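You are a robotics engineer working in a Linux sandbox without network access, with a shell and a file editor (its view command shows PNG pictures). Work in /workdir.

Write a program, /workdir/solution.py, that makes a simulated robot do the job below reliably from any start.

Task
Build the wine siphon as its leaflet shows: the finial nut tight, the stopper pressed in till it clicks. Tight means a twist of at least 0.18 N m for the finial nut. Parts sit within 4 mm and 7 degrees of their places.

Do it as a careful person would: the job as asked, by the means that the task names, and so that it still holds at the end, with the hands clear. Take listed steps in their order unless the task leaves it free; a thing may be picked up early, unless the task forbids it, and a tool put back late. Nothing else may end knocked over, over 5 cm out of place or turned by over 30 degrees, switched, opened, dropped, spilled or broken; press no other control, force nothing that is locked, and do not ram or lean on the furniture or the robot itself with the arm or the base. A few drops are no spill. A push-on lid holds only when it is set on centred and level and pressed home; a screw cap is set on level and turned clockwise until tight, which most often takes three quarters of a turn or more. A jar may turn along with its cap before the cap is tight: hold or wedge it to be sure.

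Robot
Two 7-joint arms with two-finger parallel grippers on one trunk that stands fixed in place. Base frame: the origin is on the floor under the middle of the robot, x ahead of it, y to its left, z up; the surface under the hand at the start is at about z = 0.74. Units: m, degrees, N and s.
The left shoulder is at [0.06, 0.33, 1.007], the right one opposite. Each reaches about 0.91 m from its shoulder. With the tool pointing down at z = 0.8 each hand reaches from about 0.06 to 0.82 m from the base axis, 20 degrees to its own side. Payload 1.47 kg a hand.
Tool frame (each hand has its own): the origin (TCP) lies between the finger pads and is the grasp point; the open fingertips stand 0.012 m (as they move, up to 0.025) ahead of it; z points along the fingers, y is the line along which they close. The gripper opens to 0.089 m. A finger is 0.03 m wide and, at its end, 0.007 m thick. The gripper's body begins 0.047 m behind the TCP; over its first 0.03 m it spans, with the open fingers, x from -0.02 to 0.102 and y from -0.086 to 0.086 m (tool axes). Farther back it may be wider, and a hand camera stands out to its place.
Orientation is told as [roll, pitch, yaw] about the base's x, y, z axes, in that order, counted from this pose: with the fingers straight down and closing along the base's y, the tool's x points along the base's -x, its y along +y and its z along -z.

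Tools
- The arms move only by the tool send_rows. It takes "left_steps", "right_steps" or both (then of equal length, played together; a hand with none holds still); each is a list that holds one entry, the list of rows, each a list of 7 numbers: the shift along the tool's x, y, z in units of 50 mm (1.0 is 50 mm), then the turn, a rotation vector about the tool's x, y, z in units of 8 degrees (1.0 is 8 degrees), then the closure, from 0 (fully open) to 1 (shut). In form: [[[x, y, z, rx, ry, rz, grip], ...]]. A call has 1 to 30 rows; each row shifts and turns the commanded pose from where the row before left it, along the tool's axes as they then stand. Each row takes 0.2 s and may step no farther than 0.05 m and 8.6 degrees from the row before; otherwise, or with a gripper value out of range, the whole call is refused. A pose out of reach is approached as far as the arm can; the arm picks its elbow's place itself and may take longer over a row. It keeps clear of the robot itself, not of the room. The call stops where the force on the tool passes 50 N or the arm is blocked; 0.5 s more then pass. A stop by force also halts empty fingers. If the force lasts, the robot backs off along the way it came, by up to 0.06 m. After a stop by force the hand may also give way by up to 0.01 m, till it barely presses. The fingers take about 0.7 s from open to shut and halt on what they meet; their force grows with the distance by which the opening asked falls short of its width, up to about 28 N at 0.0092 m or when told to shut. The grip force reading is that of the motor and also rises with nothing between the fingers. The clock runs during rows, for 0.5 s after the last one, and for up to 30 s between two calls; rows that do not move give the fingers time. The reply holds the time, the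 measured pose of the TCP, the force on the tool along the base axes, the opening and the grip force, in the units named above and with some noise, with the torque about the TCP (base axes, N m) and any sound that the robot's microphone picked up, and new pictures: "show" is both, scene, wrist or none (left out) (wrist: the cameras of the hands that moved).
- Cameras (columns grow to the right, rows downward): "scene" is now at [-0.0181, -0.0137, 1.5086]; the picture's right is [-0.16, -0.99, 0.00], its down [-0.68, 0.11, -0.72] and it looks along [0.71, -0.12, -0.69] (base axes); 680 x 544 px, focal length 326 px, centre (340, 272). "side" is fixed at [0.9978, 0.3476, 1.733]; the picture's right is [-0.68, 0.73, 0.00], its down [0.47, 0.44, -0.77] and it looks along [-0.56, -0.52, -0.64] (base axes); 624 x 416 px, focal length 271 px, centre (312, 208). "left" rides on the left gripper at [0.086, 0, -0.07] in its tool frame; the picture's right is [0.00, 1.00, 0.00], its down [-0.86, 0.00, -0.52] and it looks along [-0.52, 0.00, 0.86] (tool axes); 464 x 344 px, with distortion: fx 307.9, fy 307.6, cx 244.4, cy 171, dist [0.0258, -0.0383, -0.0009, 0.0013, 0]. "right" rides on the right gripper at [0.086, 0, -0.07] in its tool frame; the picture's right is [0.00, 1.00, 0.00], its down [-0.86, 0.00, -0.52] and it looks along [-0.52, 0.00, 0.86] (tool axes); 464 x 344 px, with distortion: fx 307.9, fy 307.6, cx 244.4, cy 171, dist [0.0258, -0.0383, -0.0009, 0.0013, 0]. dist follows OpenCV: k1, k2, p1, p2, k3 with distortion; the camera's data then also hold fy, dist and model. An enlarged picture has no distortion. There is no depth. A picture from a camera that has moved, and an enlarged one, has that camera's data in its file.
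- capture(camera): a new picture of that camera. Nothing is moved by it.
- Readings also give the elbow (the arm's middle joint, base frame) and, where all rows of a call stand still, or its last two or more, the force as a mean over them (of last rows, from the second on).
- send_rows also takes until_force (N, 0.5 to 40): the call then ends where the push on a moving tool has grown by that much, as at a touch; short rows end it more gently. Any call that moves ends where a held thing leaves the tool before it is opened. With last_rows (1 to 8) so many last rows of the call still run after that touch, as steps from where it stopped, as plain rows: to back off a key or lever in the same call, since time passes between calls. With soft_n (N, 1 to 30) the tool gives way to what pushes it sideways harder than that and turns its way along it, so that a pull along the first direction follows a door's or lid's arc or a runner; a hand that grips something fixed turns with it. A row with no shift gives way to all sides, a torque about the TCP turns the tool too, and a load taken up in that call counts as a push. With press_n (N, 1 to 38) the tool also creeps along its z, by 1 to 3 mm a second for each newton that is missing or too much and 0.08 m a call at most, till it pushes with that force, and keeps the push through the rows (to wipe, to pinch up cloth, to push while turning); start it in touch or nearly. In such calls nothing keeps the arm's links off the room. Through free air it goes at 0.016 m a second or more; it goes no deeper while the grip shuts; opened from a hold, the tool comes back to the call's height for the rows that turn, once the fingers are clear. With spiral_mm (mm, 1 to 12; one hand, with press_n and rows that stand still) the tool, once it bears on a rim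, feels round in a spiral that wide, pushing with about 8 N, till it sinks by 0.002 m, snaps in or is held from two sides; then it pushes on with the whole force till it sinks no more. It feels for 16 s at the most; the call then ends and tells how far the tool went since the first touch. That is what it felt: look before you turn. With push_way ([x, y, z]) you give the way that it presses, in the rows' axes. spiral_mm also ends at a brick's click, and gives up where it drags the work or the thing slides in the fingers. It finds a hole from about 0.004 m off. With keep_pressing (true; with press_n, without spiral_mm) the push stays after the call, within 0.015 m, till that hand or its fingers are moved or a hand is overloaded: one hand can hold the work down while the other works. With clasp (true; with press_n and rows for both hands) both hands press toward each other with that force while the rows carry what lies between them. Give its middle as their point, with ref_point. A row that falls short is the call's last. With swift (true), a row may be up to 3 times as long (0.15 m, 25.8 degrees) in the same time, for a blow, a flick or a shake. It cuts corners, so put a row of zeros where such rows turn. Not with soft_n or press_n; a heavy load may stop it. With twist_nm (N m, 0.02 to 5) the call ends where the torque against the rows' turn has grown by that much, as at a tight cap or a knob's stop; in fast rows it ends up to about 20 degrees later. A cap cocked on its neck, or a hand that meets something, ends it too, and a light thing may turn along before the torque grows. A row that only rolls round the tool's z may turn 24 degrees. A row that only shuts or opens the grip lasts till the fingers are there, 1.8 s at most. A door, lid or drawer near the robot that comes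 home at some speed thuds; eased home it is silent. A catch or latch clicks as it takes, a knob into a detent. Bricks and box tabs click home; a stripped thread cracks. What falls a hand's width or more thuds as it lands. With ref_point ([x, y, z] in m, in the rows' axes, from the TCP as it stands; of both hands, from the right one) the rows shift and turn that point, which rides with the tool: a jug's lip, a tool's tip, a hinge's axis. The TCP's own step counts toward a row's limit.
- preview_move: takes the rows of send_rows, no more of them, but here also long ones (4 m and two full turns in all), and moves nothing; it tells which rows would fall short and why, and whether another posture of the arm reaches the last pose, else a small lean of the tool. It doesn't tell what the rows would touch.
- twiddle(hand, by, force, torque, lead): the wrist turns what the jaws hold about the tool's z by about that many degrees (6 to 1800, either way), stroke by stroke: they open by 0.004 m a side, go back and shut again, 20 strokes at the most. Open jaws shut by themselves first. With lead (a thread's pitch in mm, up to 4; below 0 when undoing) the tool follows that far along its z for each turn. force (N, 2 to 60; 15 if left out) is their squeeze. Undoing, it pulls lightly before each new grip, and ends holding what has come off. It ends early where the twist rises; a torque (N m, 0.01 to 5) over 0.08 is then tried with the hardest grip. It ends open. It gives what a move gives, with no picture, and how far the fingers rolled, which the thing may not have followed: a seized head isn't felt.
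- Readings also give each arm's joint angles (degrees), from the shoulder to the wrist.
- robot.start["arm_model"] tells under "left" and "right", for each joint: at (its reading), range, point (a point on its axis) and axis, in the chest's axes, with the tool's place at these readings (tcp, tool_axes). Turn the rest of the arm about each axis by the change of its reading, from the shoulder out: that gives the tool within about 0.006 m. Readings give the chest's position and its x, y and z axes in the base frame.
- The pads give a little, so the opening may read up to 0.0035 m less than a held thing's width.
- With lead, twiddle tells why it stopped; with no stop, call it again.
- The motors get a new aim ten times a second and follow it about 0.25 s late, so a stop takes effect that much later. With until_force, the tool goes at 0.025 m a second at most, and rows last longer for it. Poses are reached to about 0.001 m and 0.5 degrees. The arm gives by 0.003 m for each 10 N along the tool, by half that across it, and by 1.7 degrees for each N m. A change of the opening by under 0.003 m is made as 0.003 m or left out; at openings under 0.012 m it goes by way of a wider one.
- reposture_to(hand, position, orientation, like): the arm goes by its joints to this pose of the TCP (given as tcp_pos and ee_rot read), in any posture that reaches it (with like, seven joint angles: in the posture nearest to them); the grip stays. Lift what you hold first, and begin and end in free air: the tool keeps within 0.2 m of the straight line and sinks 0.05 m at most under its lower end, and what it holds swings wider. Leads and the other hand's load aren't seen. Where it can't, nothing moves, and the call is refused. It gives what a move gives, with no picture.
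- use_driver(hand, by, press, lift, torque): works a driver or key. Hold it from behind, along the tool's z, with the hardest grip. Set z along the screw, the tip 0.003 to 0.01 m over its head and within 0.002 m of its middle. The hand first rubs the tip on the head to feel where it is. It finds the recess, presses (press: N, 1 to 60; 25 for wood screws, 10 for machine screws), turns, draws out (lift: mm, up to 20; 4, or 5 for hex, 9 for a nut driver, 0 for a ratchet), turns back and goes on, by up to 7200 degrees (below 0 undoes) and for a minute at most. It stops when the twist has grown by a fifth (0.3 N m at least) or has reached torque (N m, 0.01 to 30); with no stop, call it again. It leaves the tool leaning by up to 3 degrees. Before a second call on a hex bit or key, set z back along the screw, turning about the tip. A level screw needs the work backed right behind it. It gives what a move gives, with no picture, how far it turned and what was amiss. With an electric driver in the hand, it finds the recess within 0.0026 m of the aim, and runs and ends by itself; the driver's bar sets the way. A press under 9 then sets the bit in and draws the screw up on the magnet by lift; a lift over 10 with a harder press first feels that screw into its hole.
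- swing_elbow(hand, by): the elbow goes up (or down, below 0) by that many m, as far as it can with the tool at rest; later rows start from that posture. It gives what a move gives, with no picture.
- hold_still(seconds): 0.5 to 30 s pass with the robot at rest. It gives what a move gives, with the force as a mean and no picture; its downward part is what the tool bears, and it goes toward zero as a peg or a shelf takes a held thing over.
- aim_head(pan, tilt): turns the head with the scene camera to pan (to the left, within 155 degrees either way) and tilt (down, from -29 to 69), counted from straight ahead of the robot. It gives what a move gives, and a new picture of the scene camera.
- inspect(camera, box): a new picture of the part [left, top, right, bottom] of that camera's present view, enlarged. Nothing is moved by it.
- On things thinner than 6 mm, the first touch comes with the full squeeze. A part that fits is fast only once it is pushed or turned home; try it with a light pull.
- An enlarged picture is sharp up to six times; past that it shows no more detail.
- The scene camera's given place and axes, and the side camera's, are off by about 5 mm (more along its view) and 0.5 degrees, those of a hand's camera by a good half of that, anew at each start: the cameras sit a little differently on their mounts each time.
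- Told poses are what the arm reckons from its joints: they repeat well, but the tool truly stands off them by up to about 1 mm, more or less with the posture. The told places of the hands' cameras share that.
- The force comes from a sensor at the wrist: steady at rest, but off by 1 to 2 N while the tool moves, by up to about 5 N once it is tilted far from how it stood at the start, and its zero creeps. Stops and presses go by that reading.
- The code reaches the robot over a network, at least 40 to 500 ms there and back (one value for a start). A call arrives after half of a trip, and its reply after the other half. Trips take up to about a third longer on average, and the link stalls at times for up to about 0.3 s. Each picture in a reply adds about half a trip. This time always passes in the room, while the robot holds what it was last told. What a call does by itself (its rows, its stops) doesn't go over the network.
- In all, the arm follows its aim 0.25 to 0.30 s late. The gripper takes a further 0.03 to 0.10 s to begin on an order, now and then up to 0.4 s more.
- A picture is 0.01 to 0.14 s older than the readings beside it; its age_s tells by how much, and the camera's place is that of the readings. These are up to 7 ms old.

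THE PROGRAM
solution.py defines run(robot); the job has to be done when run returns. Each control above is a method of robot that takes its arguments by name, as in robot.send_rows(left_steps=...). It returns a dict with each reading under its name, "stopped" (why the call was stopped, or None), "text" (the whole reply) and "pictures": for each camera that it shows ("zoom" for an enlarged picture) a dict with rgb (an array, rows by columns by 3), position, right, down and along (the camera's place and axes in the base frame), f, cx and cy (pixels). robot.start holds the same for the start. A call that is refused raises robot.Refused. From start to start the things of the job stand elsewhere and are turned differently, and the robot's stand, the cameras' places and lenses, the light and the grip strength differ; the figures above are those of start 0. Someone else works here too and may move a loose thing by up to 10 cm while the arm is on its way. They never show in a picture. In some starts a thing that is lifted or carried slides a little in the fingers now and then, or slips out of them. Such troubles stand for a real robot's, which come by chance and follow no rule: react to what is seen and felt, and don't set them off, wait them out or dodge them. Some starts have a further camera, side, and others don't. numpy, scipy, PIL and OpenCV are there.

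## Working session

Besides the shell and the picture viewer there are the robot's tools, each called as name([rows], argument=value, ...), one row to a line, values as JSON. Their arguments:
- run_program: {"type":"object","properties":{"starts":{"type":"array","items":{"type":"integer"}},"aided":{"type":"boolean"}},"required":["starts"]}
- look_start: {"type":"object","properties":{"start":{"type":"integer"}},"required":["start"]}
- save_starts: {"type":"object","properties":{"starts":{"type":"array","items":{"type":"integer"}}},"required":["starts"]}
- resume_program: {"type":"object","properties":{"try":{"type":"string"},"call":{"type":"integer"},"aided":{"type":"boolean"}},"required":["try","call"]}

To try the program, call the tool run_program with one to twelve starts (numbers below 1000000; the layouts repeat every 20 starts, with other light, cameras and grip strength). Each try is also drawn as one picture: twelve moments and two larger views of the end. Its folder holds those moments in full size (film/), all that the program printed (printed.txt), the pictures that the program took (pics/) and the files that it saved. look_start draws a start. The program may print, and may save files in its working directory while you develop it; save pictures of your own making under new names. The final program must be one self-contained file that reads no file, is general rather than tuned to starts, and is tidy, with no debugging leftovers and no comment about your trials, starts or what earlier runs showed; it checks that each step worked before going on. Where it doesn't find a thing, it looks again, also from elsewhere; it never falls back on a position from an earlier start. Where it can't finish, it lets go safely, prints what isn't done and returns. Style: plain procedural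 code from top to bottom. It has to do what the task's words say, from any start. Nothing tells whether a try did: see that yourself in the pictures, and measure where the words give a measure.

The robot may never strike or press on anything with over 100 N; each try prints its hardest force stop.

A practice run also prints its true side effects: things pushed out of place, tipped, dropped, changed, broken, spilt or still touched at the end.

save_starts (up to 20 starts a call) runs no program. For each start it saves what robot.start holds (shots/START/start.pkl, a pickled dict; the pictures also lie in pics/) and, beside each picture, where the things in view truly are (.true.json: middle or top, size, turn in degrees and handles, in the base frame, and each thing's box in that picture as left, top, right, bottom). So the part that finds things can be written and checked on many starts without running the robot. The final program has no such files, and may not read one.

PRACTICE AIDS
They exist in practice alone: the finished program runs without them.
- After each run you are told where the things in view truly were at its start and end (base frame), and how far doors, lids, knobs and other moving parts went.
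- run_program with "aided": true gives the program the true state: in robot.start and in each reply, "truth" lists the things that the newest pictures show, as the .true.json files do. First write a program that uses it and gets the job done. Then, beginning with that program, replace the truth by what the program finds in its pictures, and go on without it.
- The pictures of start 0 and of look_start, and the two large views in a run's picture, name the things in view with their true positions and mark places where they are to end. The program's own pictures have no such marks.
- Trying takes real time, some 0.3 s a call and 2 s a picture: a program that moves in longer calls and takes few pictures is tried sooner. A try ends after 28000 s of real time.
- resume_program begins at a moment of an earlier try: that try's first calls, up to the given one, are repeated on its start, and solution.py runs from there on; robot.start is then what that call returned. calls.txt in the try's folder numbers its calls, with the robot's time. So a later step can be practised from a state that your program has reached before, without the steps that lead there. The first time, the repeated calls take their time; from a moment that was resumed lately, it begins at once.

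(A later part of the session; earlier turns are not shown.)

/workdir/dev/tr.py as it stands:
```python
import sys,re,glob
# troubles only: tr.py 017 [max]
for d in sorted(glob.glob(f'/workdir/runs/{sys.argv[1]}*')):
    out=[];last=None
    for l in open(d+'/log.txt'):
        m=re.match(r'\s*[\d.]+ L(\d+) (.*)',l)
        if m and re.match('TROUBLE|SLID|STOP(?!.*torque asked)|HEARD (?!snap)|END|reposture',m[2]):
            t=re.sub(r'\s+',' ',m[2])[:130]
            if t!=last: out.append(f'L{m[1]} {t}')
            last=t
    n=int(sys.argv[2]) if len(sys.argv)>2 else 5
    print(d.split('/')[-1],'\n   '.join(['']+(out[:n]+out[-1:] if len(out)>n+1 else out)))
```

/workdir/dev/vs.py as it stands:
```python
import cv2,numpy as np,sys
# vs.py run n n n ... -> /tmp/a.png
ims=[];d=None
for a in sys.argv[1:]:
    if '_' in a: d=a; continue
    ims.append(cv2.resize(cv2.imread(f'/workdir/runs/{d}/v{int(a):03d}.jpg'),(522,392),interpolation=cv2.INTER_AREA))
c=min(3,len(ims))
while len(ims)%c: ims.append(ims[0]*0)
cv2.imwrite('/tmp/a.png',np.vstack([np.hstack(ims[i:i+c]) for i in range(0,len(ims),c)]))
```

run_program(starts=[200,201,206,207,212,213,214,215,216,217,218,219], aided=true)

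```text
start 200: the program ran to its end; ended at 515 s after 253 calls; force stops 0; side effects: none; picture: runs/023_start200/film.png
truly, at the start (base frame, m): copper drip dish middle [0.495, -0.07, 0.747], turned -24.0 degrees; stoneware tasting cup middle [0.498, 0.073, 0.764], turned 38.0 degrees; square iron post middle [0.633, 0.108, 0.813], turned -96.0 degrees; ring arm middle [0.644, -0.285, 0.746], turned 11.0 degrees; iron vine leaf middle [0.508, -0.331, 0.746], turned 18.0 degrees; cork ring middle [0.671, -0.467, 0.749], turned -94.0 degrees; siphon flask middle [0.65, 0.282, 0.823], turned 84.0 degrees; ice tube middle [0.642, 0.202, 0.786], turned 84.0 degrees; finial nut middle [0.503, -0.183, 0.753], turned -90.0 degrees; tube stopper middle [0.637, 0.156, 0.757], turned 84.0 degrees; parts holder middle [0.642, 0.2, 0.768], turned -96.0 degrees; siphon foot middle [0.63, -0.09, 0.768], turned -90.0 degrees; tap leaflet middle [0.811, 0.13, 0.873], turned 90.0 degrees
truly, at the end (base frame, m): copper drip dish middle [0.63, -0.051, 0.763], turned -21.0 degrees; stoneware tasting cup middle [0.63, -0.096, 0.785], turned -14.0 degrees; square iron post middle [0.703, -0.218, 0.751], turned -20.0 degrees; ring arm middle [0.649, -0.285, 0.746], turned 9.0 degrees; iron vine leaf middle [0.508, -0.331, 0.746], turned 18.0 degrees; cork ring middle [0.671, -0.467, 0.749], turned -94.0 degrees; siphon flask middle [0.631, 0.206, 0.823], turned 89.0 degrees; ice tube middle [0.63, 0.125, 0.786], turned 91.0 degrees; finial nut middle [0.464, -0.262, 0.757], turned -48.0 degrees; tube stopper middle [0.76, 0.085, 0.756], turned 32.0 degrees
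Giving up, as the arm could not be set in its place.
Not done: arm, leaf, nut, cork, flask, tube, stopper.

start 201: the program ran to its end; ended at 816 s after 220 calls; force stops 0; side effects: none; picture: runs/023_start201/film.png
truly, at the start (base frame, m): copper drip dish middle [0.387, 0.002, 0.747], turned 103.0 degrees; stoneware tasting cup middle [0.384, 0.266, 0.764], turned -7.0 degrees; square iron post middle [0.555, 0.157, 0.813], turned -88.0 degrees; ring arm middle [0.578, -0.22, 0.746], turned -100.0 degrees; iron vine leaf middle [0.422, -0.166, 0.746], turned -92.0 degrees; cork ring middle [0.436, -0.497, 0.749], turned 156.0 degrees; siphon flask middle [0.55, 0.332, 0.823], turned 92.0 degrees; ice tube middle [0.552, 0.252, 0.786], turned 92.0 degrees; finial nut middle [0.629, -0.352, 0.753], turned 172.0 degrees; tube stopper middle [0.554, 0.205, 0.757], turned 92.0 degrees; parts holder middle [0.553, 0.249, 0.768], turned -88.0 degrees; siphon foot middle [0.53, 0.01, 0.768], turned -90.0 degrees; tap leaflet middle [0.711, 0.23, 0.873], turned 90.0 degrees; siphon leaflet middle [0.781, -0.24, 0.873], turned -88.0 degrees
truly, at the end (base frame, m): copper drip dish middle [0.531, 0.051, 0.763], turned 103.0 degrees; stoneware tasting cup middle [0.532, 0.05, 0.784], turned -17.0 degrees; square iron post middle [0.53, -0.039, 0.824], turned -90.0 degrees; ring arm middle [0.531, 0.016, 0.863], turned -90.0 degrees; iron vine leaf middle [0.53, -0.064, 0.876], turned -90.0 degrees; cork ring middle [0.436, -0.497, 0.749], turned 156.0 degrees; siphon flask middle [0.55, 0.332, 0.823], turned 92.0 degrees; ice tube middle [0.553, 0.252, 0.786], turned 92.0 degrees; finial nut middle [0.53, -0.038, 0.899], turned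 178.0 degrees; tube stopper middle [0.554, 0.205, 0.757], turned 92.0 degrees; basket pin middle [0.585, -0.52, 0.769], turned 90.0 degrees; parts holder middle [0.553, 0.249, 0.768], turned -88.0 degrees; basket pin middle [0.585, -0.57, 0.769], turned 90.0 degrees; pin block middle [0.585, -0.545, 0.751], turned 90.0 degrees
Giving up, as the cork could not be set in its place.
Not done: cork, flask, tube, stopper.

start 206: the program ran to its end; ended at 748 s after 298 calls; force stops 0; side effects: none; picture: runs/023_start206/film.png
truly, at the start (base frame, m): copper drip dish middle [0.564, -0.093, 0.747], turned 139.0 degrees; stoneware tasting cup middle [0.546, 0.088, 0.764], turned -152.0 degrees; square iron post middle [0.665, 0.106, 0.813], turned -98.0 degrees; ring arm middle [0.71, -0.474, 0.746], turned -24.0 degrees; iron vine leaf middle [0.587, -0.281, 0.746], turned 91.0 degrees; cork ring middle [0.741, -0.278, 0.749], turned -59.0 degrees; siphon flask middle [0.688, 0.279, 0.823], turned 82.0 degrees; ice tube middle [0.678, 0.2, 0.786], turned 82.0 degrees; finial nut middle [0.645, -0.379, 0.753], turned 23.0 degrees; tube stopper middle [0.672, 0.154, 0.757], turned 82.0 degrees
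truly, at the end (base frame, m): copper drip dish middle [0.679, -0.049, 0.763], turned 138.0 degrees; stoneware tasting cup middle [0.678, -0.049, 0.784], turned -151.0 degrees; square iron post middle [0.68, -0.139, 0.824], turned -90.0 degrees; ring arm middle [0.681, -0.083, 0.863], turned -90.0 degrees; iron vine leaf middle [0.679, -0.164, 0.876], turned -92.0 degrees; cork ring middle [0.681, -0.05, 0.87], turned -74.0 degrees; siphon flask middle [0.682, -0.05, 0.906], turned 30.0 degrees; ice tube middle [0.683, -0.05, 0.954], turned 120.0 degrees; finial nut middle [0.68, -0.138, 0.899], turned 17.0 degrees; tube stopper middle [0.683, -0.05, 0.998], turned 135.0 degrees
The siphon is built.

start 207: the program ran to its end; ended at 798 s after 301 calls; force stops 0; side effects: none; picture: runs/023_start207/film.png
truly, at the start (base frame, m): copper drip dish middle [0.364, 0.183, 0.747], turned 178.0 degrees; stoneware tasting cup middle [0.373, 0.431, 0.764], turned -46.0 degrees; square iron post middle [0.488, 0.257, 0.813], turned -85.0 degrees; ring arm middle [0.478, -0.161, 0.746], turned -114.0 degrees; iron vine leaf middle [0.368, -0.336, 0.746], turned 34.0 degrees; cork ring middle [0.336, -0.033, 0.749], turned -18.0 degrees; siphon flask middle [0.472, 0.431, 0.823], turned 95.0 degrees; ice tube middle [0.479, 0.351, 0.786], turned 95.0 degrees; finial nut middle [0.369, -0.219, 0.753], turned 63.0 degrees; tube stopper middle [0.484, 0.304, 0.757], turned 95.0 degrees; parts holder middle [0.479, 0.349, 0.768], turned -85.0 degrees; tap leaflet middle [0.661, 0.28, 0.873], turned 90.0 degrees; siphon foot middle [0.48, 0.06, 0.768], turned -90.0 degrees; siphon leaflet middle [0.681, -0.188, 0.873], turned -89.0 degrees
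truly, at the end (base frame, m): copper drip dish middle [0.48, 0.099, 0.763], turned 178.0 degrees; stoneware tasting cup middle [0.48, 0.1, 0.784], turned -122.0 degrees; square iron post middle [0.48, 0.011, 0.824], turned -90.0 degrees; ring arm middle [0.481, 0.066, 0.863], turned -91.0 degrees; iron vine leaf middle [0.48, -0.014, 0.876], turned -91.0 degrees; cork ring middle [0.48, 0.1, 0.87], turned -32.0 degrees; siphon flask middle [0.48, 0.099, 0.906], turned 90.0 degrees; ice tube middle [0.48, 0.099, 0.954], turned 89.0 degrees; finial nut middle [0.48, 0.012, 0.899], turned 105.0 degrees; tube stopper middle [0.48, 0.1, 0.998], turned 60.0 degrees; parts holder middle [0.479, 0.349, 0.768], turned -85.0 degrees; basket pin middle [0.535, -0.47, 0.769], turned 90.0 degrees; basket pin middle [0.535, -0.52, 0.769], turned 90.0 degrees; pin block middle [0.535, -0.495, 0.751], turned 90.0 degrees; spindle wing nut middle [0.535, -0.62, 0.752], turned 90.0 degrees; tap leaflet middle [0.661, 0.28, 0.873], turned 90.0 degrees
The siphon is built.

start 212: the program ran to its end; ended at 758 s after 310 calls; force stops 0; side effects: none; picture: runs/023_start212/film.png
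truly, at the start (base frame, m): copper drip dish middle [0.472, 0.171, 0.747], turned 105.0 degrees; stoneware tasting cup middle [0.438, 0.386, 0.764], turned 104.0 degrees; square iron post middle [0.612, 0.176, 0.813], turned -85.0 degrees; ring arm middle [0.536, -0.323, 0.746], turned 117.0 degrees; iron vine leaf middle [0.506, -0.155, 0.746], turned 126.0 degrees; cork ring middle [0.532, -0.457, 0.749], turned -159.0 degrees; siphon flask middle [0.598, 0.35, 0.823], turned 95.0 degrees; ice tube middle [0.604, 0.271, 0.786], turned 95.0 degrees; finial nut middle [0.426, -0.316, 0.753], turned -158.0 degrees; tube stopper middle [0.608, 0.224, 0.757], turned 95.0 degrees; parts holder middle [0.604, 0.268, 0.768], turned -85.0 degrees; siphon foot middle [0.58, 0.01, 0.768], turned -90.0 degrees; tap leaflet middle [0.761, 0.23, 0.873], turned 90.0 degrees; siphon leaflet middle [0.768, -0.24, 0.873], turned -90.0 degrees
truly, at the end (base frame, m): copper drip dish middle [0.581, 0.05, 0.763], turned 105.0 degrees; stoneware tasting cup middle [0.58, 0.05, 0.784], turned 90.0 degrees; square iron post middle [0.58, -0.039, 0.824], turned -90.0 degrees; ring arm middle [0.581, 0.017, 0.863], turned -91.0 degrees; iron vine leaf middle [0.58, -0.064, 0.876], turned -91.0 degrees; cork ring middle [0.581, 0.05, 0.87], turned -131.0 degrees; siphon flask middle [0.58, 0.05, 0.906], turned 90.0 degrees; ice tube middle [0.581, 0.05, 0.954], turned 60.0 degrees; finial nut middle [0.58, -0.038, 0.899], turned -107.0 degrees; tube stopper middle [0.581, 0.05, 0.998], turned 76.0 degrees; basket pin middle [0.635, -0.52, 0.769], turned 90.0 degrees; parts holder middle [0.604, 0.268, 0.768], turned -85.0 degrees; basket pin middle [0.635, -0.57, 0.769], turned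 90.0 degrees
The siphon is built.

start 213: the program ran to its end; ended at 942 s after 352 calls; force stops 0; side effects: none; picture: runs/023_start213/film.png
truly, at the start (base frame, m): copper drip dish middle [0.517, -0.016, 0.747], turned -135.0 degrees; stoneware tasting cup middle [0.497, 0.148, 0.764], turned -34.0 degrees; square iron post middle [0.653, 0.145, 0.813], turned -92.0 degrees; ring arm middle [0.673, -0.293, 0.746], turned -61.0 degrees; iron vine leaf middle [0.514, -0.2, 0.746], turned 18.0 degrees; cork ring middle [0.497, -0.337, 0.749], turned 166.0 degrees; siphon flask middle [0.658, 0.32, 0.823], turned 88.0 degrees; ice tube middle [0.656, 0.24, 0.786], turned 88.0 degrees; finial nut middle [0.601, -0.182, 0.753], turned -174.0 degrees; tube stopper middle [0.654, 0.193, 0.757], turned 88.0 degrees; siphon foot middle [0.63, -0.04, 0.768], turned -90.0 degrees
truly, at the end (base frame, m): copper drip dish middle [0.63, 0.0, 0.763], turned -136.0 degrees; stoneware tasting cup middle [0.629, -0.001, 0.784], turned -30.0 degrees; square iron post middle [0.63, -0.089, 0.824], turned -90.0 degrees; ring arm middle [0.631, -0.033, 0.863], turned -91.0 degrees; iron vine leaf middle [0.63, -0.114, 0.876], turned -91.0 degrees; cork ring middle [0.631, 0.0, 0.87], turned -164.0 degrees; siphon flask middle [0.63, 0.0, 0.906], turned 46.0 degrees; ice tube middle [0.632, 0.002, 0.954], turned 45.0 degrees; finial nut middle [0.63, -0.088, 0.899], turned -137.0 degrees; tube stopper middle [0.632, 0.002, 0.998], turned 120.0 degrees
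The siphon is built.

start 214: the program ran to its end; ended at 820 s after 307 calls; force stops 0; side effects: none; picture: runs/023_start214/film.png
truly, at the start (base frame, m): copper drip dish middle [0.461, 0.216, 0.747], turned 92.0 degrees; stoneware tasting cup middle [0.479, 0.339, 0.764], turned -66.0 degrees; square iron post middle [0.591, 0.2, 0.813], turned -92.0 degrees; ring arm middle [0.52, -0.224, 0.746], turned -19.0 degrees; iron vine leaf middle [0.466, 0.07, 0.746], turned 98.0 degrees; cork ring middle [0.632, -0.369, 0.749], turned -119.0 degrees; siphon flask middle [0.596, 0.375, 0.823], turned 88.0 degrees; ice tube middle [0.594, 0.295, 0.786], turned 88.0 degrees; finial nut middle [0.442, -0.363, 0.753], turned -45.0 degrees; tube stopper middle [0.592, 0.248, 0.757], turned 88.0 degrees; parts holder middle [0.594, 0.292, 0.768], turned -92.0 degrees; siphon foot middle [0.58, 0.06, 0.768], turned -90.0 degrees; tap leaflet middle [0.761, 0.28, 0.873], turned 90.0 degrees; siphon leaflet middle [0.811, -0.189, 0.873], turned -94.0 degrees
truly, at the end (base frame, m): copper drip dish middle [0.58, 0.1, 0.763], turned 92.0 degrees; stoneware tasting cup middle [0.579, 0.1, 0.784], turned -66.0 degrees; square iron post middle [0.58, 0.011, 0.824], turned -90.0 degrees; ring arm middle [0.581, 0.067, 0.863], turned -90.0 degrees; iron vine leaf middle [0.58, -0.014, 0.876], turned -91.0 degrees; siphon flask middle [0.582, 0.099, 0.906], turned 76.0 degrees; ice tube middle [0.581, 0.1, 0.954], turned 76.0 degrees; finial nut middle [0.581, 0.012, 0.899], turned -148.0 degrees; tube stopper middle [0.581, 0.1, 0.998], turned 91.0 degrees; parts holder middle [0.594, 0.292, 0.768], turned -92.0 degrees; basket pin middle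 [0.635, -0.52, 0.769], turned 90.0 degrees; pin block middle [0.635, -0.495, 0.751], turned 90.0 degrees
The siphon is built.

start 215: the program ran to its end; ended at 770 s after 314 calls; force stops 0; side effects: none; picture: runs/023_start215/film.png
truly, at the start (base frame, m): copper drip dish middle [0.405, 0.076, 0.747], turned -122.0 degrees; stoneware tasting cup middle [0.383, 0.193, 0.764], turned -143.0 degrees; square iron post middle [0.482, 0.25, 0.813], turned -104.0 degrees; ring arm middle [0.539, -0.19, 0.746], turned 83.0 degrees; iron vine leaf middle [0.384, -0.239, 0.746], turned 172.0 degrees; cork ring middle [0.434, -0.412, 0.749], turned -177.0 degrees; siphon flask middle [0.525, 0.42, 0.823], turned 76.0 degrees; ice tube middle [0.505, 0.342, 0.786], turned 76.0 degrees; finial nut middle [0.439, -0.103, 0.753], turned -84.0 degrees; tube stopper middle [0.494, 0.297, 0.757], turned 76.0 degrees; siphon foot middle [0.53, 0.06, 0.768], turned -90.0 degrees; siphon leaflet middle [0.748, -0.187, 0.873], turned -78.0 degrees; parts holder middle [0.505, 0.34, 0.768], turned -104.0 degrees; tap leaflet middle [0.711, 0.28, 0.873], turned 90.0 degrees; basket pin middle [0.585, -0.47, 0.769], turned 90.0 degrees
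truly, at the end (base frame, m): copper drip dish middle [0.53, 0.1, 0.763], turned -122.0 degrees; stoneware tasting cup middle [0.53, 0.099, 0.784], turned -142.0 degrees; square iron post middle [0.53, 0.011, 0.824], turned -90.0 degrees; ring arm middle [0.531, 0.067, 0.863], turned -91.0 degrees; iron vine leaf middle [0.53, -0.014, 0.876], turned -91.0 degrees; cork ring middle [0.531, 0.1, 0.87], turned -146.0 degrees; siphon flask middle [0.531, 0.099, 0.906], turned 60.0 degrees; ice tube middle [0.531, 0.1, 0.954], turned 60.0 degrees; finial nut middle [0.53, 0.012, 0.899], turned -90.0 degrees; tube stopper middle [0.531, 0.101, 0.998], turned 60.0 degrees; parts holder middle [0.505, 0.34, 0.768], turned -104.0 degrees; basket pin middle [0.585, -0.47, 0.769], turned 90.0 degrees; basket pin middle [0.585, -0.52, 0.769], turned 90.0 degrees; pin block middle [0.585, -0.495, 0.751], turned 90.0 degrees; spindle wing nut middle [0.585, -0.62, 0.752], turned 90.0 degrees
The siphon is built.

start 216: the program ran to its end; ended at 842 s after 344 calls; force stops 0; side effects: none; picture: runs/023_start216/film.png
truly, at the start (base frame, m): copper drip dish middle [0.365, 0.309, 0.747], turned -164.0 degrees; stoneware tasting cup middle [0.344, -0.078, 0.764], turned -164.0 degrees; square iron post middle [0.474, 0.148, 0.813], turned -95.0 degrees; ring arm middle [0.468, -0.331, 0.746], turned -158.0 degrees; iron vine leaf middle [0.352, 0.113, 0.746], turned -160.0 degrees; cork ring middle [0.405, -0.201, 0.749], turned -134.0 degrees; siphon flask middle [0.49, 0.322, 0.823], turned 85.0 degrees; ice tube middle [0.483, 0.242, 0.786], turned 85.0 degrees; finial nut middle [0.326, -0.248, 0.753], turned 46.0 degrees; tube stopper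 middle [0.479, 0.195, 0.757], turned 85.0 degrees; siphon foot middle [0.48, -0.04, 0.768], turned -90.0 degrees; parts holder middle [0.482, 0.24, 0.768], turned -95.0 degrees; siphon leaflet middle [0.695, -0.277, 0.873], turned -101.0 degrees; tap leaflet middle [0.661, 0.18, 0.873], turned 90.0 degrees
truly, at the end (base frame, m): copper drip dish middle [0.48, 0.001, 0.763], turned 165.0 degrees; stoneware tasting cup middle [0.479, 0.002, 0.784], turned -165.0 degrees; square iron post middle [0.48, -0.089, 0.824], turned -90.0 degrees; ring arm middle [0.48, -0.033, 0.863], turned -90.0 degrees; iron vine leaf middle [0.479, -0.114, 0.876], turned -91.0 degrees; cork ring middle [0.48, 0.0, 0.87], turned -120.0 degrees; siphon flask middle [0.48, 0.0, 0.906], turned 76.0 degrees; ice tube middle [0.481, 0.001, 0.954], turned 74.0 degrees; finial nut middle [0.48, -0.088, 0.899], turned 117.0 degrees; tube stopper middle [0.481, 0.002, 0.998], turned 45.0 degrees; parts holder middle [0.482, 0.24, 0.768], turned -95.0 degrees; basket pin middle [0.535, -0.57, 0.769], turned 90.0 degrees; basket pin middle [0.535, -0.62, 0.769], turned 90.0 degrees; pin block middle [0.535, -0.595, 0.751], turned 90.0 degrees
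The siphon is built.

start 217: the program ran to its end; ended at 833 s after 342 calls; force stops 0; side effects: none; picture: runs/023_start217/film.png
truly, at the start (base frame, m): copper drip dish middle [0.407, 0.07, 0.747], turned 99.0 degrees; stoneware tasting cup middle [0.437, 0.168, 0.764], turned -171.0 degrees; square iron post middle [0.53, 0.117, 0.813], turned -104.0 degrees; ring arm middle [0.561, -0.294, 0.746], turned 54.0 degrees; iron vine leaf middle [0.447, -0.047, 0.746], turned -161.0 degrees; cork ring middle [0.457, -0.52, 0.749], turned -35.0 degrees; siphon flask middle [0.572, 0.287, 0.823], turned 76.0 degrees; ice tube middle [0.553, 0.209, 0.786], turned 76.0 degrees; finial nut middle [0.484, -0.168, 0.753], turned 179.0 degrees; tube stopper middle [0.542, 0.163, 0.757], turned 76.0 degrees; parts holder middle [0.552, 0.207, 0.768], turned -104.0 degrees; tap leaflet middle [0.761, 0.13, 0.873], turned 90.0 degrees; siphon foot middle [0.58, -0.09, 0.768], turned -90.0 degrees
truly, at the end (base frame, m): copper drip dish middle [0.58, -0.05, 0.763], turned 99.0 degrees; stoneware tasting cup middle [0.58, -0.051, 0.784], turned -170.0 degrees; square iron post middle [0.58, -0.139, 0.824], turned 180.0 degrees; ring arm middle [0.58, -0.084, 0.863], turned -90.0 degrees; iron vine leaf middle [0.58, -0.164, 0.876], turned -91.0 degrees; cork ring middle [0.579, -0.05, 0.87], turned -5.0 degrees; siphon flask middle [0.58, -0.05, 0.906], turned 31.0 degrees; ice tube middle [0.58, -0.049, 0.954], turned 45.0 degrees; finial nut middle [0.58, -0.138, 0.899], turned -109.0 degrees; tube stopper middle [0.58, -0.049, 0.998], turned 76.0 degrees; parts holder middle [0.552, 0.207, 0.768], turned -104.0 degrees
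The siphon is built.

start 218: the program ran to its end; ended at 1214 s after 466 calls; force stops 0; side effects: none; picture: runs/023_start218/film.png
truly, at the start (base frame, m): copper drip dish middle [0.507, -0.02, 0.747], turned 36.0 degrees; stoneware tasting cup middle [0.512, 0.402, 0.764], turned -108.0 degrees; square iron post middle [0.615, 0.211, 0.813], turned -87.0 degrees; ring arm middle [0.605, -0.218, 0.746], turned -124.0 degrees; iron vine leaf middle [0.541, 0.097, 0.746], turned -98.0 degrees; cork ring middle [0.615, -0.357, 0.749], turned 39.0 degrees; siphon flask middle [0.607, 0.386, 0.823], turned 93.0 degrees; ice tube middle [0.61, 0.306, 0.786], turned 93.0 degrees; finial nut middle [0.495, -0.157, 0.753], turned -96.0 degrees; tube stopper middle [0.613, 0.259, 0.757], turned 93.0 degrees; parts holder middle [0.61, 0.303, 0.768], turned -87.0 degrees; siphon foot middle [0.68, 0.01, 0.768], turned -90.0 degrees
truly, at the end (base frame, m): copper drip dish middle [0.68, 0.05, 0.763], turned 36.0 degrees; stoneware tasting cup middle [0.68, 0.05, 0.784], turned -123.0 degrees; square iron post middle [0.68, -0.039, 0.824], turned -180.0 degrees; ring arm middle [0.681, 0.017, 0.863], turned -91.0 degrees; iron vine leaf middle [0.679, -0.064, 0.876], turned -92.0 degrees; cork ring middle [0.681, 0.051, 0.87], turned 16.0 degrees; siphon flask middle [0.681, 0.05, 0.906], turned 135.0 degrees; ice tube middle [0.68, 0.05, 0.954], turned 56.0 degrees; finial nut middle [0.68, -0.038, 0.899], turned -113.0 degrees; tube stopper middle [0.68, 0.05, 0.998], turned 147.0 degrees; parts holder middle [0.61, 0.303, 0.768], turned -87.0 degrees
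The siphon is built.

start 219: the program ran to its end; ended at 853 s after 326 calls; force stops 0; side effects: none; picture: runs/023_start219/film.png
truly, at the start (base frame, m): copper drip dish middle [0.382, -0.051, 0.747], turned -32.0 degrees; stoneware tasting cup middle [0.405, 0.109, 0.764], turned 43.0 degrees; square iron post middle [0.505, 0.199, 0.813], turned -94.0 degrees; ring arm middle [0.47, -0.285, 0.746], turned 179.0 degrees; iron vine leaf middle [0.398, -0.165, 0.746], turned 106.0 degrees; cork ring middle [0.436, -0.456, 0.749], turned -21.0 degrees; siphon flask middle [0.518, 0.374, 0.823], turned 86.0 degrees; ice tube middle [0.512, 0.294, 0.786], turned 86.0 degrees; finial nut middle [0.587, -0.361, 0.753], turned 161.0 degrees; tube stopper middle [0.508, 0.247, 0.757], turned 86.0 degrees; parts holder middle [0.512, 0.291, 0.768], turned -94.0 degrees; siphon foot middle [0.53, 0.01, 0.768], turned -90.0 degrees; tap leaflet middle [0.711, 0.23, 0.873], turned 90.0 degrees; siphon leaflet middle [0.754, -0.229, 0.873], turned -97.0 degrees
truly, at the end (base frame, m): copper drip dish middle [0.529, 0.05, 0.763], turned -32.0 degrees; stoneware tasting cup middle [0.528, 0.049, 0.784], turned 43.0 degrees; square iron post middle [0.53, -0.039, 0.824], turned -90.0 degrees; ring arm middle [0.53, 0.017, 0.863], turned -90.0 degrees; iron vine leaf middle [0.53, -0.064, 0.876], turned -90.0 degrees; cork ring middle [0.531, 0.05, 0.87], turned 23.0 degrees; siphon flask middle [0.531, 0.049, 0.906], turned 61.0 degrees; ice tube middle [0.53, 0.05, 0.954], turned 75.0 degrees; finial nut middle [0.53, -0.038, 0.899], turned -82.0 degrees; tube stopper middle [0.53, 0.05, 0.998], turned 60.0 degrees; parts holder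 middle [0.512, 0.291, 0.768], turned -94.0 degrees; basket pin middle [0.585, -0.52, 0.769], turned 90.0 degrees; basket pin middle [0.585, -0.57, 0.769], turned 90.0 degrees; pin block middle [0.585, -0.545, 0.751], turned 90.0 degrees
The siphon is built.
```

```bash
cd /workdir/dev; python3 tr.py 023 | cut -c1-220 | awk '!(/no hand can/ && n++>0)' | head -90; grep -v "true err" ../runs/023_start200/log.txt | sed -n 22,110p | cut -c1-200
```

```text
023_start200 
   L10 TROUBLE nut the nut is not where it should be
   L16 reposture right [ 66.1 -71.1 -41.5 130.3 -42.1 109.3 -102.8]
   L33 TROUBLE post the post has left the fingers
   L36 TROUBLE arm the hand touched something on its way to the arm
   L58 reposture right [ -23.1 -38.1 3.2 134.7 2.1 83.4 -157.6]
   L58 END real 802 {'send_rows': 481, 'inspect': 93, 'preview_move': 32, 'reposture_to': 4} cpu 81
023_start201 
   L46 TROUBLE cork no hand can take the cork
   L46 END real 1253 {'send_rows': 602, 'inspect': 99, 'preview_move': 30, 'hold_still': 1, 'twiddle': 160} cpu 210
023_start206 
   L0 reposture left [-72. -50.7 34. 133.4 25.5 91.5 175.2]
   L0 reposture right [-72.1 -50.6 33.8 133.5 25.6 91.5 175.1]
   L66 END real 1160 {'send_rows': 644, 'reposture_to': 16, 'inspect': 96, 'preview_move': 25, 'hold_still': 3, 'twiddle': 224} cpu 63
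023_start207 
   L0 reposture left [-79.2 -54.4 36.9 132.8 29.5 94.5 170.6]
   L66 END real 1206 {'send_rows': 697, 'reposture_to': 8, 'inspect': 105, 'preview_move': 26, 'twiddle': 227} cpu 65
023_start212 
   L26 TROUBLE post the left hand falls short of [ 0.58 -0.04 0.947 89.857 0.6 ]
   L26 reposture left [ 94.3 -92.5 -34.8 125.7 -52.1 133.7 -82.4]
   L47 reposture right [ -19.1 -38.3 0.4 135.2 0.4 83.3 -155.4]
   L65 END real 1154 {'send_rows': 651, 'inspect': 86, 'preview_move': 26, 'hold_still': 7, 'reposture_to': 5, 'twiddle': 204} cpu 68
023_start213 
   L0 reposture left [-72. -50.7 34. 133.5 25.6 91.4 175.4]
   L21 reposture right [ -26.9 -38.9 6. 135. 3.9 83.5 -159.4]
   L23 TROUBLE cup the cup is not where it should be
   L32 SLID cup
   L60 reposture right [ -16.2 -38.5 -1.4 135. -0.8 83.8 -153.8]
   L78 END real 1358 {'send_rows': 816, 'reposture_to': 11, 'inspect': 127, 'preview_move': 44, 'twiddle': 146, 'hold_still': 1} cpu 107
023_start214 
   L37 reposture left [ 141.7 39.2 -166.3 134.5 8.9 84.3 -165.2]
   L66 END real 1227 {'send_rows': 724, 'inspect': 104, 'preview_move': 27, 'hold_still': 4, 'reposture_to': 5, 'twiddle': 182} cpu 69
023_start215 
   L11 SLID nut
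   L17 reposture right [ -33.2 -39.3 10.2 135. 6.6 83.8 -162.6]
   L50 reposture right [ -18.2 -38.3 -0.2 135.2 0. 83.4 -154.9]
   L56 reposture left [ 66.9 -72.2 -41.8 130.2 -42.4 110.1 -102.3]
   L68 END real 1181 {'send_rows': 711, 'inspect': 97, 'preview_move': 23, 'reposture_to': 6, 'twiddle': 227} cpu 63
023_start216 
   L8 reposture right [ -13.9 -38.3 -3.2 134.9 -1.7 83.4 -152.9]
   L14 STOP send_rows stopped in row 17 (right hand): the held thing left the tool; the commanded pose is now the measured one
   L14 TROUBLE nut the right hand was stopped: stopped in row 17 (right hand): the held thing left the tool; the commanded pose is now th
   L46 reposture left [ 143.6 39.7 -167.3 134.6 8. 84.4 -164. ]
   L75 END real 1281 {'send_rows': 771, 'inspect': 108, 'reposture_to': 9, 'preview_move': 37, 'hold_still': 2, 'twiddle': 187} cpu 88
023_start217 
   L15 SLID nut
   L16 reposture right [ -27.8 -38.5 6.5 134.9 4.2 83.5 -159.7]
   L36 reposture right [ 69.7 -74.2 -41.8 129.6 -43.6 112.4 -100.2]
   L48 TROUBLE cork the cork is not where it should be
   L60 reposture right [ -20.1 -38.5 1.1 134.9 0.7 83.5 -155.9]
   L78 END real 1301 {'send_rows': 726, 'inspect': 108, 'preview_move': 31, 'reposture_to': 6, 'hold_still': 2, 'twiddle': 180} cpu 99
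023_start218 
   L10 TROUBLE nut the nut is not where it should be
   L35 reposture left [ -32.2 -39.4 9.5 135.5 6.3 83.6 -162.1]
   L43 SLID leaf
   L47 STOP send_rows stopped in row 6 (right hand): the held thing left the tool; the commanded pose is now the measured one
   L47 TROUBLE nut the right hand was stopped: stopped in row 6 (right hand): the held thing left the tool; the commanded pose is now the
   L101 END real 1717 {'send_rows': 1023, 'inspect': 165, 'preview_move': 75, 'reposture_to': 6, 'twiddle': 165, 'hold_still': 3} cpu 161
023_start219 
   L16 reposture right [ 106.6 13. -134.9 111.1 -170.4 -78.3 12.5]
   L70 END real 1271 {'send_rows': 748, 'inspect': 116, 'preview_move': 34, 'reposture_to': 7, 'twiddle': 173, 'hold_still': 1} cpu 81
 157.8 L17 refit nut 0.57 [-0.4 -0.5  0. ] [-0.   0.   0.7]
 160.9 L18 refit nut 0.71 [0.2 0.3 0. ] [0.  0.  0.9]
 160.9 L18 refit nut 0.64 [0.  0.1 0. ] [ 0.  -0.   0.2]
 168.4 L18 gripped nut 0.0267 [-0.2 -0.9 -0.4  0.4  0.5] [ 36.  28. -15. 118. -24.  59. -38.] [ 0.22 -0.24  1.24]
 174.8 L19 refit nut 0.61 [-0.3 -1.5 -0.3] [0.1 0.1 0. ]
 174.8 L19 refit nut 0.63 [-0.4 -1.7  0.3] [0.2 0.7 0. ]
 174.8 L19 refit nut 0.67 [-0.3 -1.7  0.2] [-0.   1.  -0.1]
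 181.6 L19 lower 3 True -0.8 [-0.2  0.1  1. ]
 189.4 L20 refit nut 0.72 [-0.   1.9  0. ] [0. 0. 0.]
 189.4 L20 plan dish right [  0.493  -0.068   0.767 -30.      0.   ] [  0.628  -0.048   0.783 -30.152   0.   ] [-2.5  0.  17.2]
 194.8 L21 refit dish 0.91 [-0.4 -0.1  0. ] [0. 0. 0.]
 197.4 L22 refit dish 0.9 [ 0.3 -0.6  0. ] [0. 0. 0.]
 197.4 L22 refit dish 0.86 [ 0.2 -0.4  0. ] [0. 0. 0.]
 209.4 L22 gripped dish 0.0575 [-0.8 -0.4 -1.6  0.3  0.4] [  20.   25.   12.  120.   -8.   35. -113.] [ 0.22 -0.26  1.25]
 214.9 L23 refit dish 0.79 [ 0.1 -0.2  0.2] [-0.4 -0.2 -0. ]
 214.9 L23 refit foot 0.8 [-0.4 -0.9  0. ] [0.  0.  0.3]
 217.8 L24 refit dish 0.79 [ 0.1 -0.2  0.3] [-0.3 -0.2  0. ]
 217.8 L24 refit foot 0.74 [ 0.1 -0.2  0. ] [ 0.  0. -0.]
 217.8 L24 refit foot 0.73 [ 0.  -0.1  0. ] [ 0.  0. -0.]
 217.8 L24 insert dish
 224.4 L24 lower 3 True 0.2 [-0.2  0.   0.4]
 228.2 L25 refit dish 0.88 [ 0.1  1.  -0. ] [-0.1  0.  -0. ]
 228.2 L25 refit dish 0.88 [-0.1  1.   0.3] [-0.2  0.  -0. ]
 228.2 L25 sits dish 0.88 [ 0.1  1.  -0. ] 0.1 True
 228.2 L25 plan cup right [  0.498   0.073   0.792 -30.      0.   ] [  0.63   -0.049   0.812 -29.836   0.   ] [ 0.   0.  10.1]
 233.5 L26 refit cup 0.68 [-0.4 -0.5  0. ] [0. 0. 0.]
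 236.1 L27 refit cup 0.69 [0.5 0.2 0. ] [0. 0. 0.]
 236.1 L27 refit cup 0.65 [0.3 0.1 0. ] [0. 0. 0.]
 249.1 L27 gripped cup 0.0452 [-1.1 -0.8 -0.8  0.3  0.3] [  31.   37.   14.   97.  -11.   48. -100.] [ 0.24 -0.21  1.21]
 254.9 L28 refit cup 0.6 [0.2 0.1 0.2] [-0.4 -0.5  0. ]
 254.9 L28 refit cup 0.6 [0.  0.2 0.4] [-0.5 -0.5  0.4]
 254.9 L28 refit cup 0.6 [-0.   0.2  0.4] [-0.5 -0.5  0.4]
 254.9 L28 refit foot 0.82 [-0.1  0.4  0. ] [0. 0. 0.]
 254.9 L28 refit dish 0.8 [-0.2  0.1  0. ] [ 0.  0. -0.]
 258.1 L29 refit cup 0.6 [ 0.2 -0.3  0.4] [-0.4 -0.4  0. ]
 258.1 L29 refit cup 0.52 [ 0.8 -0.5 -1.3] [ 0.1  0.8 -0.1]
 258.1 L29 refit cup 0.55 [ 1.8 -0.8 -2.3] [0.2 0.3 0.1]
 258.1 L29 refit foot 0.8 [ 0.  -0.5  0. ] [ 0.  0. -0.]
 258.1 L29 refit foot 0.79 [ 0.  -0.3  0. ] [ 0.  0. -0.]
 258.1 L29 refit dish 0.76 [-0. -0.  0.] [-0.   0.1  0. ]
 258.1 L29 insert cup
 265.9 L29 lower 3 True 0.7 [0.3 0.3 0.7]
 270.0 L30 refit cup 0.73 [-0.2  1.4 -0. ] [-0.1 -0.4 -0. ]
 270.0 L30 refit cup 0.72 [-0.3  1.5  0.3] [-0.  -0.4  0. ]
 270.0 L30 sits cup 0.73 [-0.2  1.4 -0. ] 0.4 True
 270.0 L30 plan post right [  0.633   0.104   0.848 -95.708 -22.   ] [  0.63   -0.144   0.859 -89.801 -22.   ] [ 0.   0.  11.7]
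 274.8 L31 refit holder 0.71 [-0.9 -0.2  0. ] [0.  0.  0.1]
 274.8 L31 refit post 0.66 [ 0.  -0.6  0. ] [-0.  -0.2 -0.2]
 277.5 L32 refit holder 0.73 [ 0.  -0.3  0. ] [ 0.  0. -0.]
 277.5 L32 refit holder 0.72 [ 0.  -0.1  0. ] [ 0.  0. -0.]
 277.5 L32 refit post 0.67 [-0.  -0.4  0. ] [ 0. -0. -0.]
 290.7 L32 gripped post 0.014 [-1.2  0.6 -0.9  0.3  0.6] [ 26.  47.  11.  74.  14.  46. -60.] [ 0.28 -0.21  1.17]
 298.0 L33 PRINT Trying again, as the post has left the fingers.
 298.0 L33 TROUBLE post the post has left the fingers
 304.5 L34 refit post 0.54 [ 0.2  1.3 -0. ] [-1.   0.1 -0.8]
 304.5 L34 refit post 0.56 [-0.3  0.5  0.3] [-1.6  0.6  0.4]
 304.5 L34 sits post 0.56 [ 0.2  1.3 -0. ] 1.0 True
 304.5 L34 plan arm right [   0.662   -0.28     0.771 -169.052  -22.   ] [   0.63    -0.104    0.888 -269.801  -22.   ] [-8.5  0.  22.9]
 309.3 L35 refit arm 0.81 [ 1.  -1.9  0. ] [ 0.   0.  -0.4]
 312.2 L36 refit arm 0.68 [-1.1 -0.5  0. ] [ 0.   0.  -0.3]
 312.2 L36 refit arm 0.72 [-0.3 -0.3  0. ] [ 0.   0.  -0.1]
 320.1 L36 PRINT Trying again, as the hand touched something on its way to the arm.
 320.1 L36 TROUBLE arm the hand touched something on its way to the arm
 324.5 L36 plan arm right [   0.663   -0.282    0.771 -169.628  -22.   ] [   0.63    -0.104    0.888 -269.801  -22.   ] [-8.5  0.  22.9]
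 327.1 L37 refit arm 0.79 [0.3 0.3 0. ] [0.  0.  0.1]
 330.0 L38 refit arm 0.65 [-1.2 -0.3  0. ] [ 0.   0.  -0.2]
 330.0 L38 refit arm 0.69 [-0.3 -0.2  0. ] [ 0.   0.  -0.1]
 336.1 L38 PRINT Trying again, as the hand touched something on its way to the arm.
 336.1 L38 TROUBLE arm the hand touched something on its way to the arm
 340.5 L38 plan arm right [   0.663   -0.282    0.771 -169.582  -22.   ] [   0.63    -0.104    0.888 -269.801  -22.   ] [-8.5  0.  22.9]
 343.1 L39 refit arm 0.8 [0.3 0.  0. ] [0. 0. 0.]
 346.0 L40 refit arm 0.71 [-0.5 -0.2  0. ] [ 0.   0.  -0.2]
 346.0 L40 refit arm 0.74 [-0.2 -0.2  0. ] [ 0.   0.  -0.1]
 352.1 L40 PRINT Trying again, as the hand touched something on its way to the arm.
 352.1 L40 TROUBLE arm the hand touched something on its way to the arm
 356.4 L40 plan arm right [   0.663   -0.282    0.771 -169.635  -22.   ] [   0.63    -0.104    0.888 -269.801  -22.   ] [-8.5  0.  22.9]
 359.0 L41 refit arm 0.8 [0.3 0.3 0. ] [0. 0. 0.]
 361.9 L42 refit arm 0.66 [-0.8 -0.7  0. ] [ 0.   0.  -0.2]
 361.9 L42 refit arm 0.72 [-0.2 -0.3  0. ] [ 0.   0.  -0.2]
 369.7 L42 PRINT Trying again, as the hand touched something on its way to the arm.
 369.7 L42 TROUBLE arm the hand touched something on its way to the arm
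 374.1 L42 plan arm right [   0.663   -0.282    0.771 -169.788  -22.   ] [   0.63    -0.104    0.888 -269.801  -22.   ] [-8.5  0.  22.9]
 376.8 L43 refit arm 0.8 [0.8 0.4 0. ] [0.  0.  0.1]
 379.7 L44 refit arm 0.65 [-0.9 -0.5  0. ] [ 0.   0.  -0.2]
 379.7 L44 refit arm 0.7 [-0.3 -0.2  0. ] [ 0.   0.  -0.2]
 389.4 L44 PRINT Trying again, as the hand touched something on its way to the arm.
 389.4 L44 TROUBLE arm the hand touched something on its way to the arm
 393.7 L44 plan arm right [   0.663   -0.282    0.771 -169.9    -22.   ] [   0.63    -0.104    0.888 -269.801  -22.   ] [-8.5  0.  22.9]
 396.4 L45 refit arm 0.79 [0.9 0.1 0. ] [0.  0.  0.1]
```

```bash
cd /workdir/dev; grep -n " L3[234] " ../runs/023_start200/log.txt | cut -c1-160;  python3 vs.py 023_start200 31 32 33 34 35 36; sed -n 120,150p ../runs/023_start200/calls.txt | tr '\n' ';'
```

```text
107: 277.5 L32 refit holder 0.73 [ 0.  -0.3  0. ] [ 0.  0. -0.]
108: 277.5 L32       true err holder [-0.4 -0.4 -0.2] tilt 0.0 0
109: 277.5 L32 refit holder 0.72 [ 0.  -0.1  0. ] [ 0.  0. -0.]
110: 277.5 L32       true err holder [-0.4 -0.2 -0.2] tilt 0.0 0
111: 277.5 L32 refit post 0.67 [-0.  -0.4  0. ] [ 0. -0. -0.]
112: 277.5 L32       true err post [-0.3 -1.  -0.5] tilt 0.2 0
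113: 290.7 L32 gripped post 0.014 [-1.2  0.6 -0.9  0.3  0.6] [ 26.  47.  11.  74.  14.  46. -60.] [ 0.28 -0.21  1.17]
114: 298.0 L33 PRINT Trying again, as the post has left the fingers.
115: 298.0 L33 TROUBLE post the post has left the fingers
116: 304.5 L34 refit post 0.54 [ 0.2  1.3 -0. ] [-1.   0.1 -0.8]
117: 304.5 L34       true err post [-63.6  82.6  72.5] tilt 1.0 86
118: 304.5 L34 refit post 0.56 [-0.3  0.5  0.3] [-1.6  0.6  0.4]
119: 304.5 L34       true err post [-63.6  82.6  72.8] tilt 1.7 86
120: 304.5 L34 sits post 0.56 [ 0.2  1.3 -0. ] 1.0 True
121: 304.5 L34 plan arm right [   0.662   -0.28     0.771 -169.052  -22.   ] [   0.63    -0.104    0.888 -269.801  -22.   ] [-8.5  0.  22.9]
120 298.0 s send_rows;121 298.2 s inspect;122 299.7 s send_rows;123 302.7 s send_rows;124 304.5 s send_rows;125 304.7 s inspect;126 305.4 s preview_move;127 309.3 s send_rows;128 309.5 s inspect;129 312.2 s send_rows;130 312.4 s inspect;131 314.8 s send_rows;132 316.5 s send_rows;133 318.6 s send_rows;134 320.1 s send_rows;135 321.5 s send_rows;136 324.5 s send_rows;137 324.8 s preview_move;138 327.1 s send_rows;139 327.3 s inspect;140 330.0 s send_rows;141 330.2 s inspect;142 332.6 s send_rows;143 334.6 s send_rows;144 336.1 s send_rows;145 337.5 s send_rows;146 340.5 s send_rows;147 340.8 s preview_move;148 343.1 s send_rows;149 343.3 s inspect;150 346.0 s send_rows;
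```

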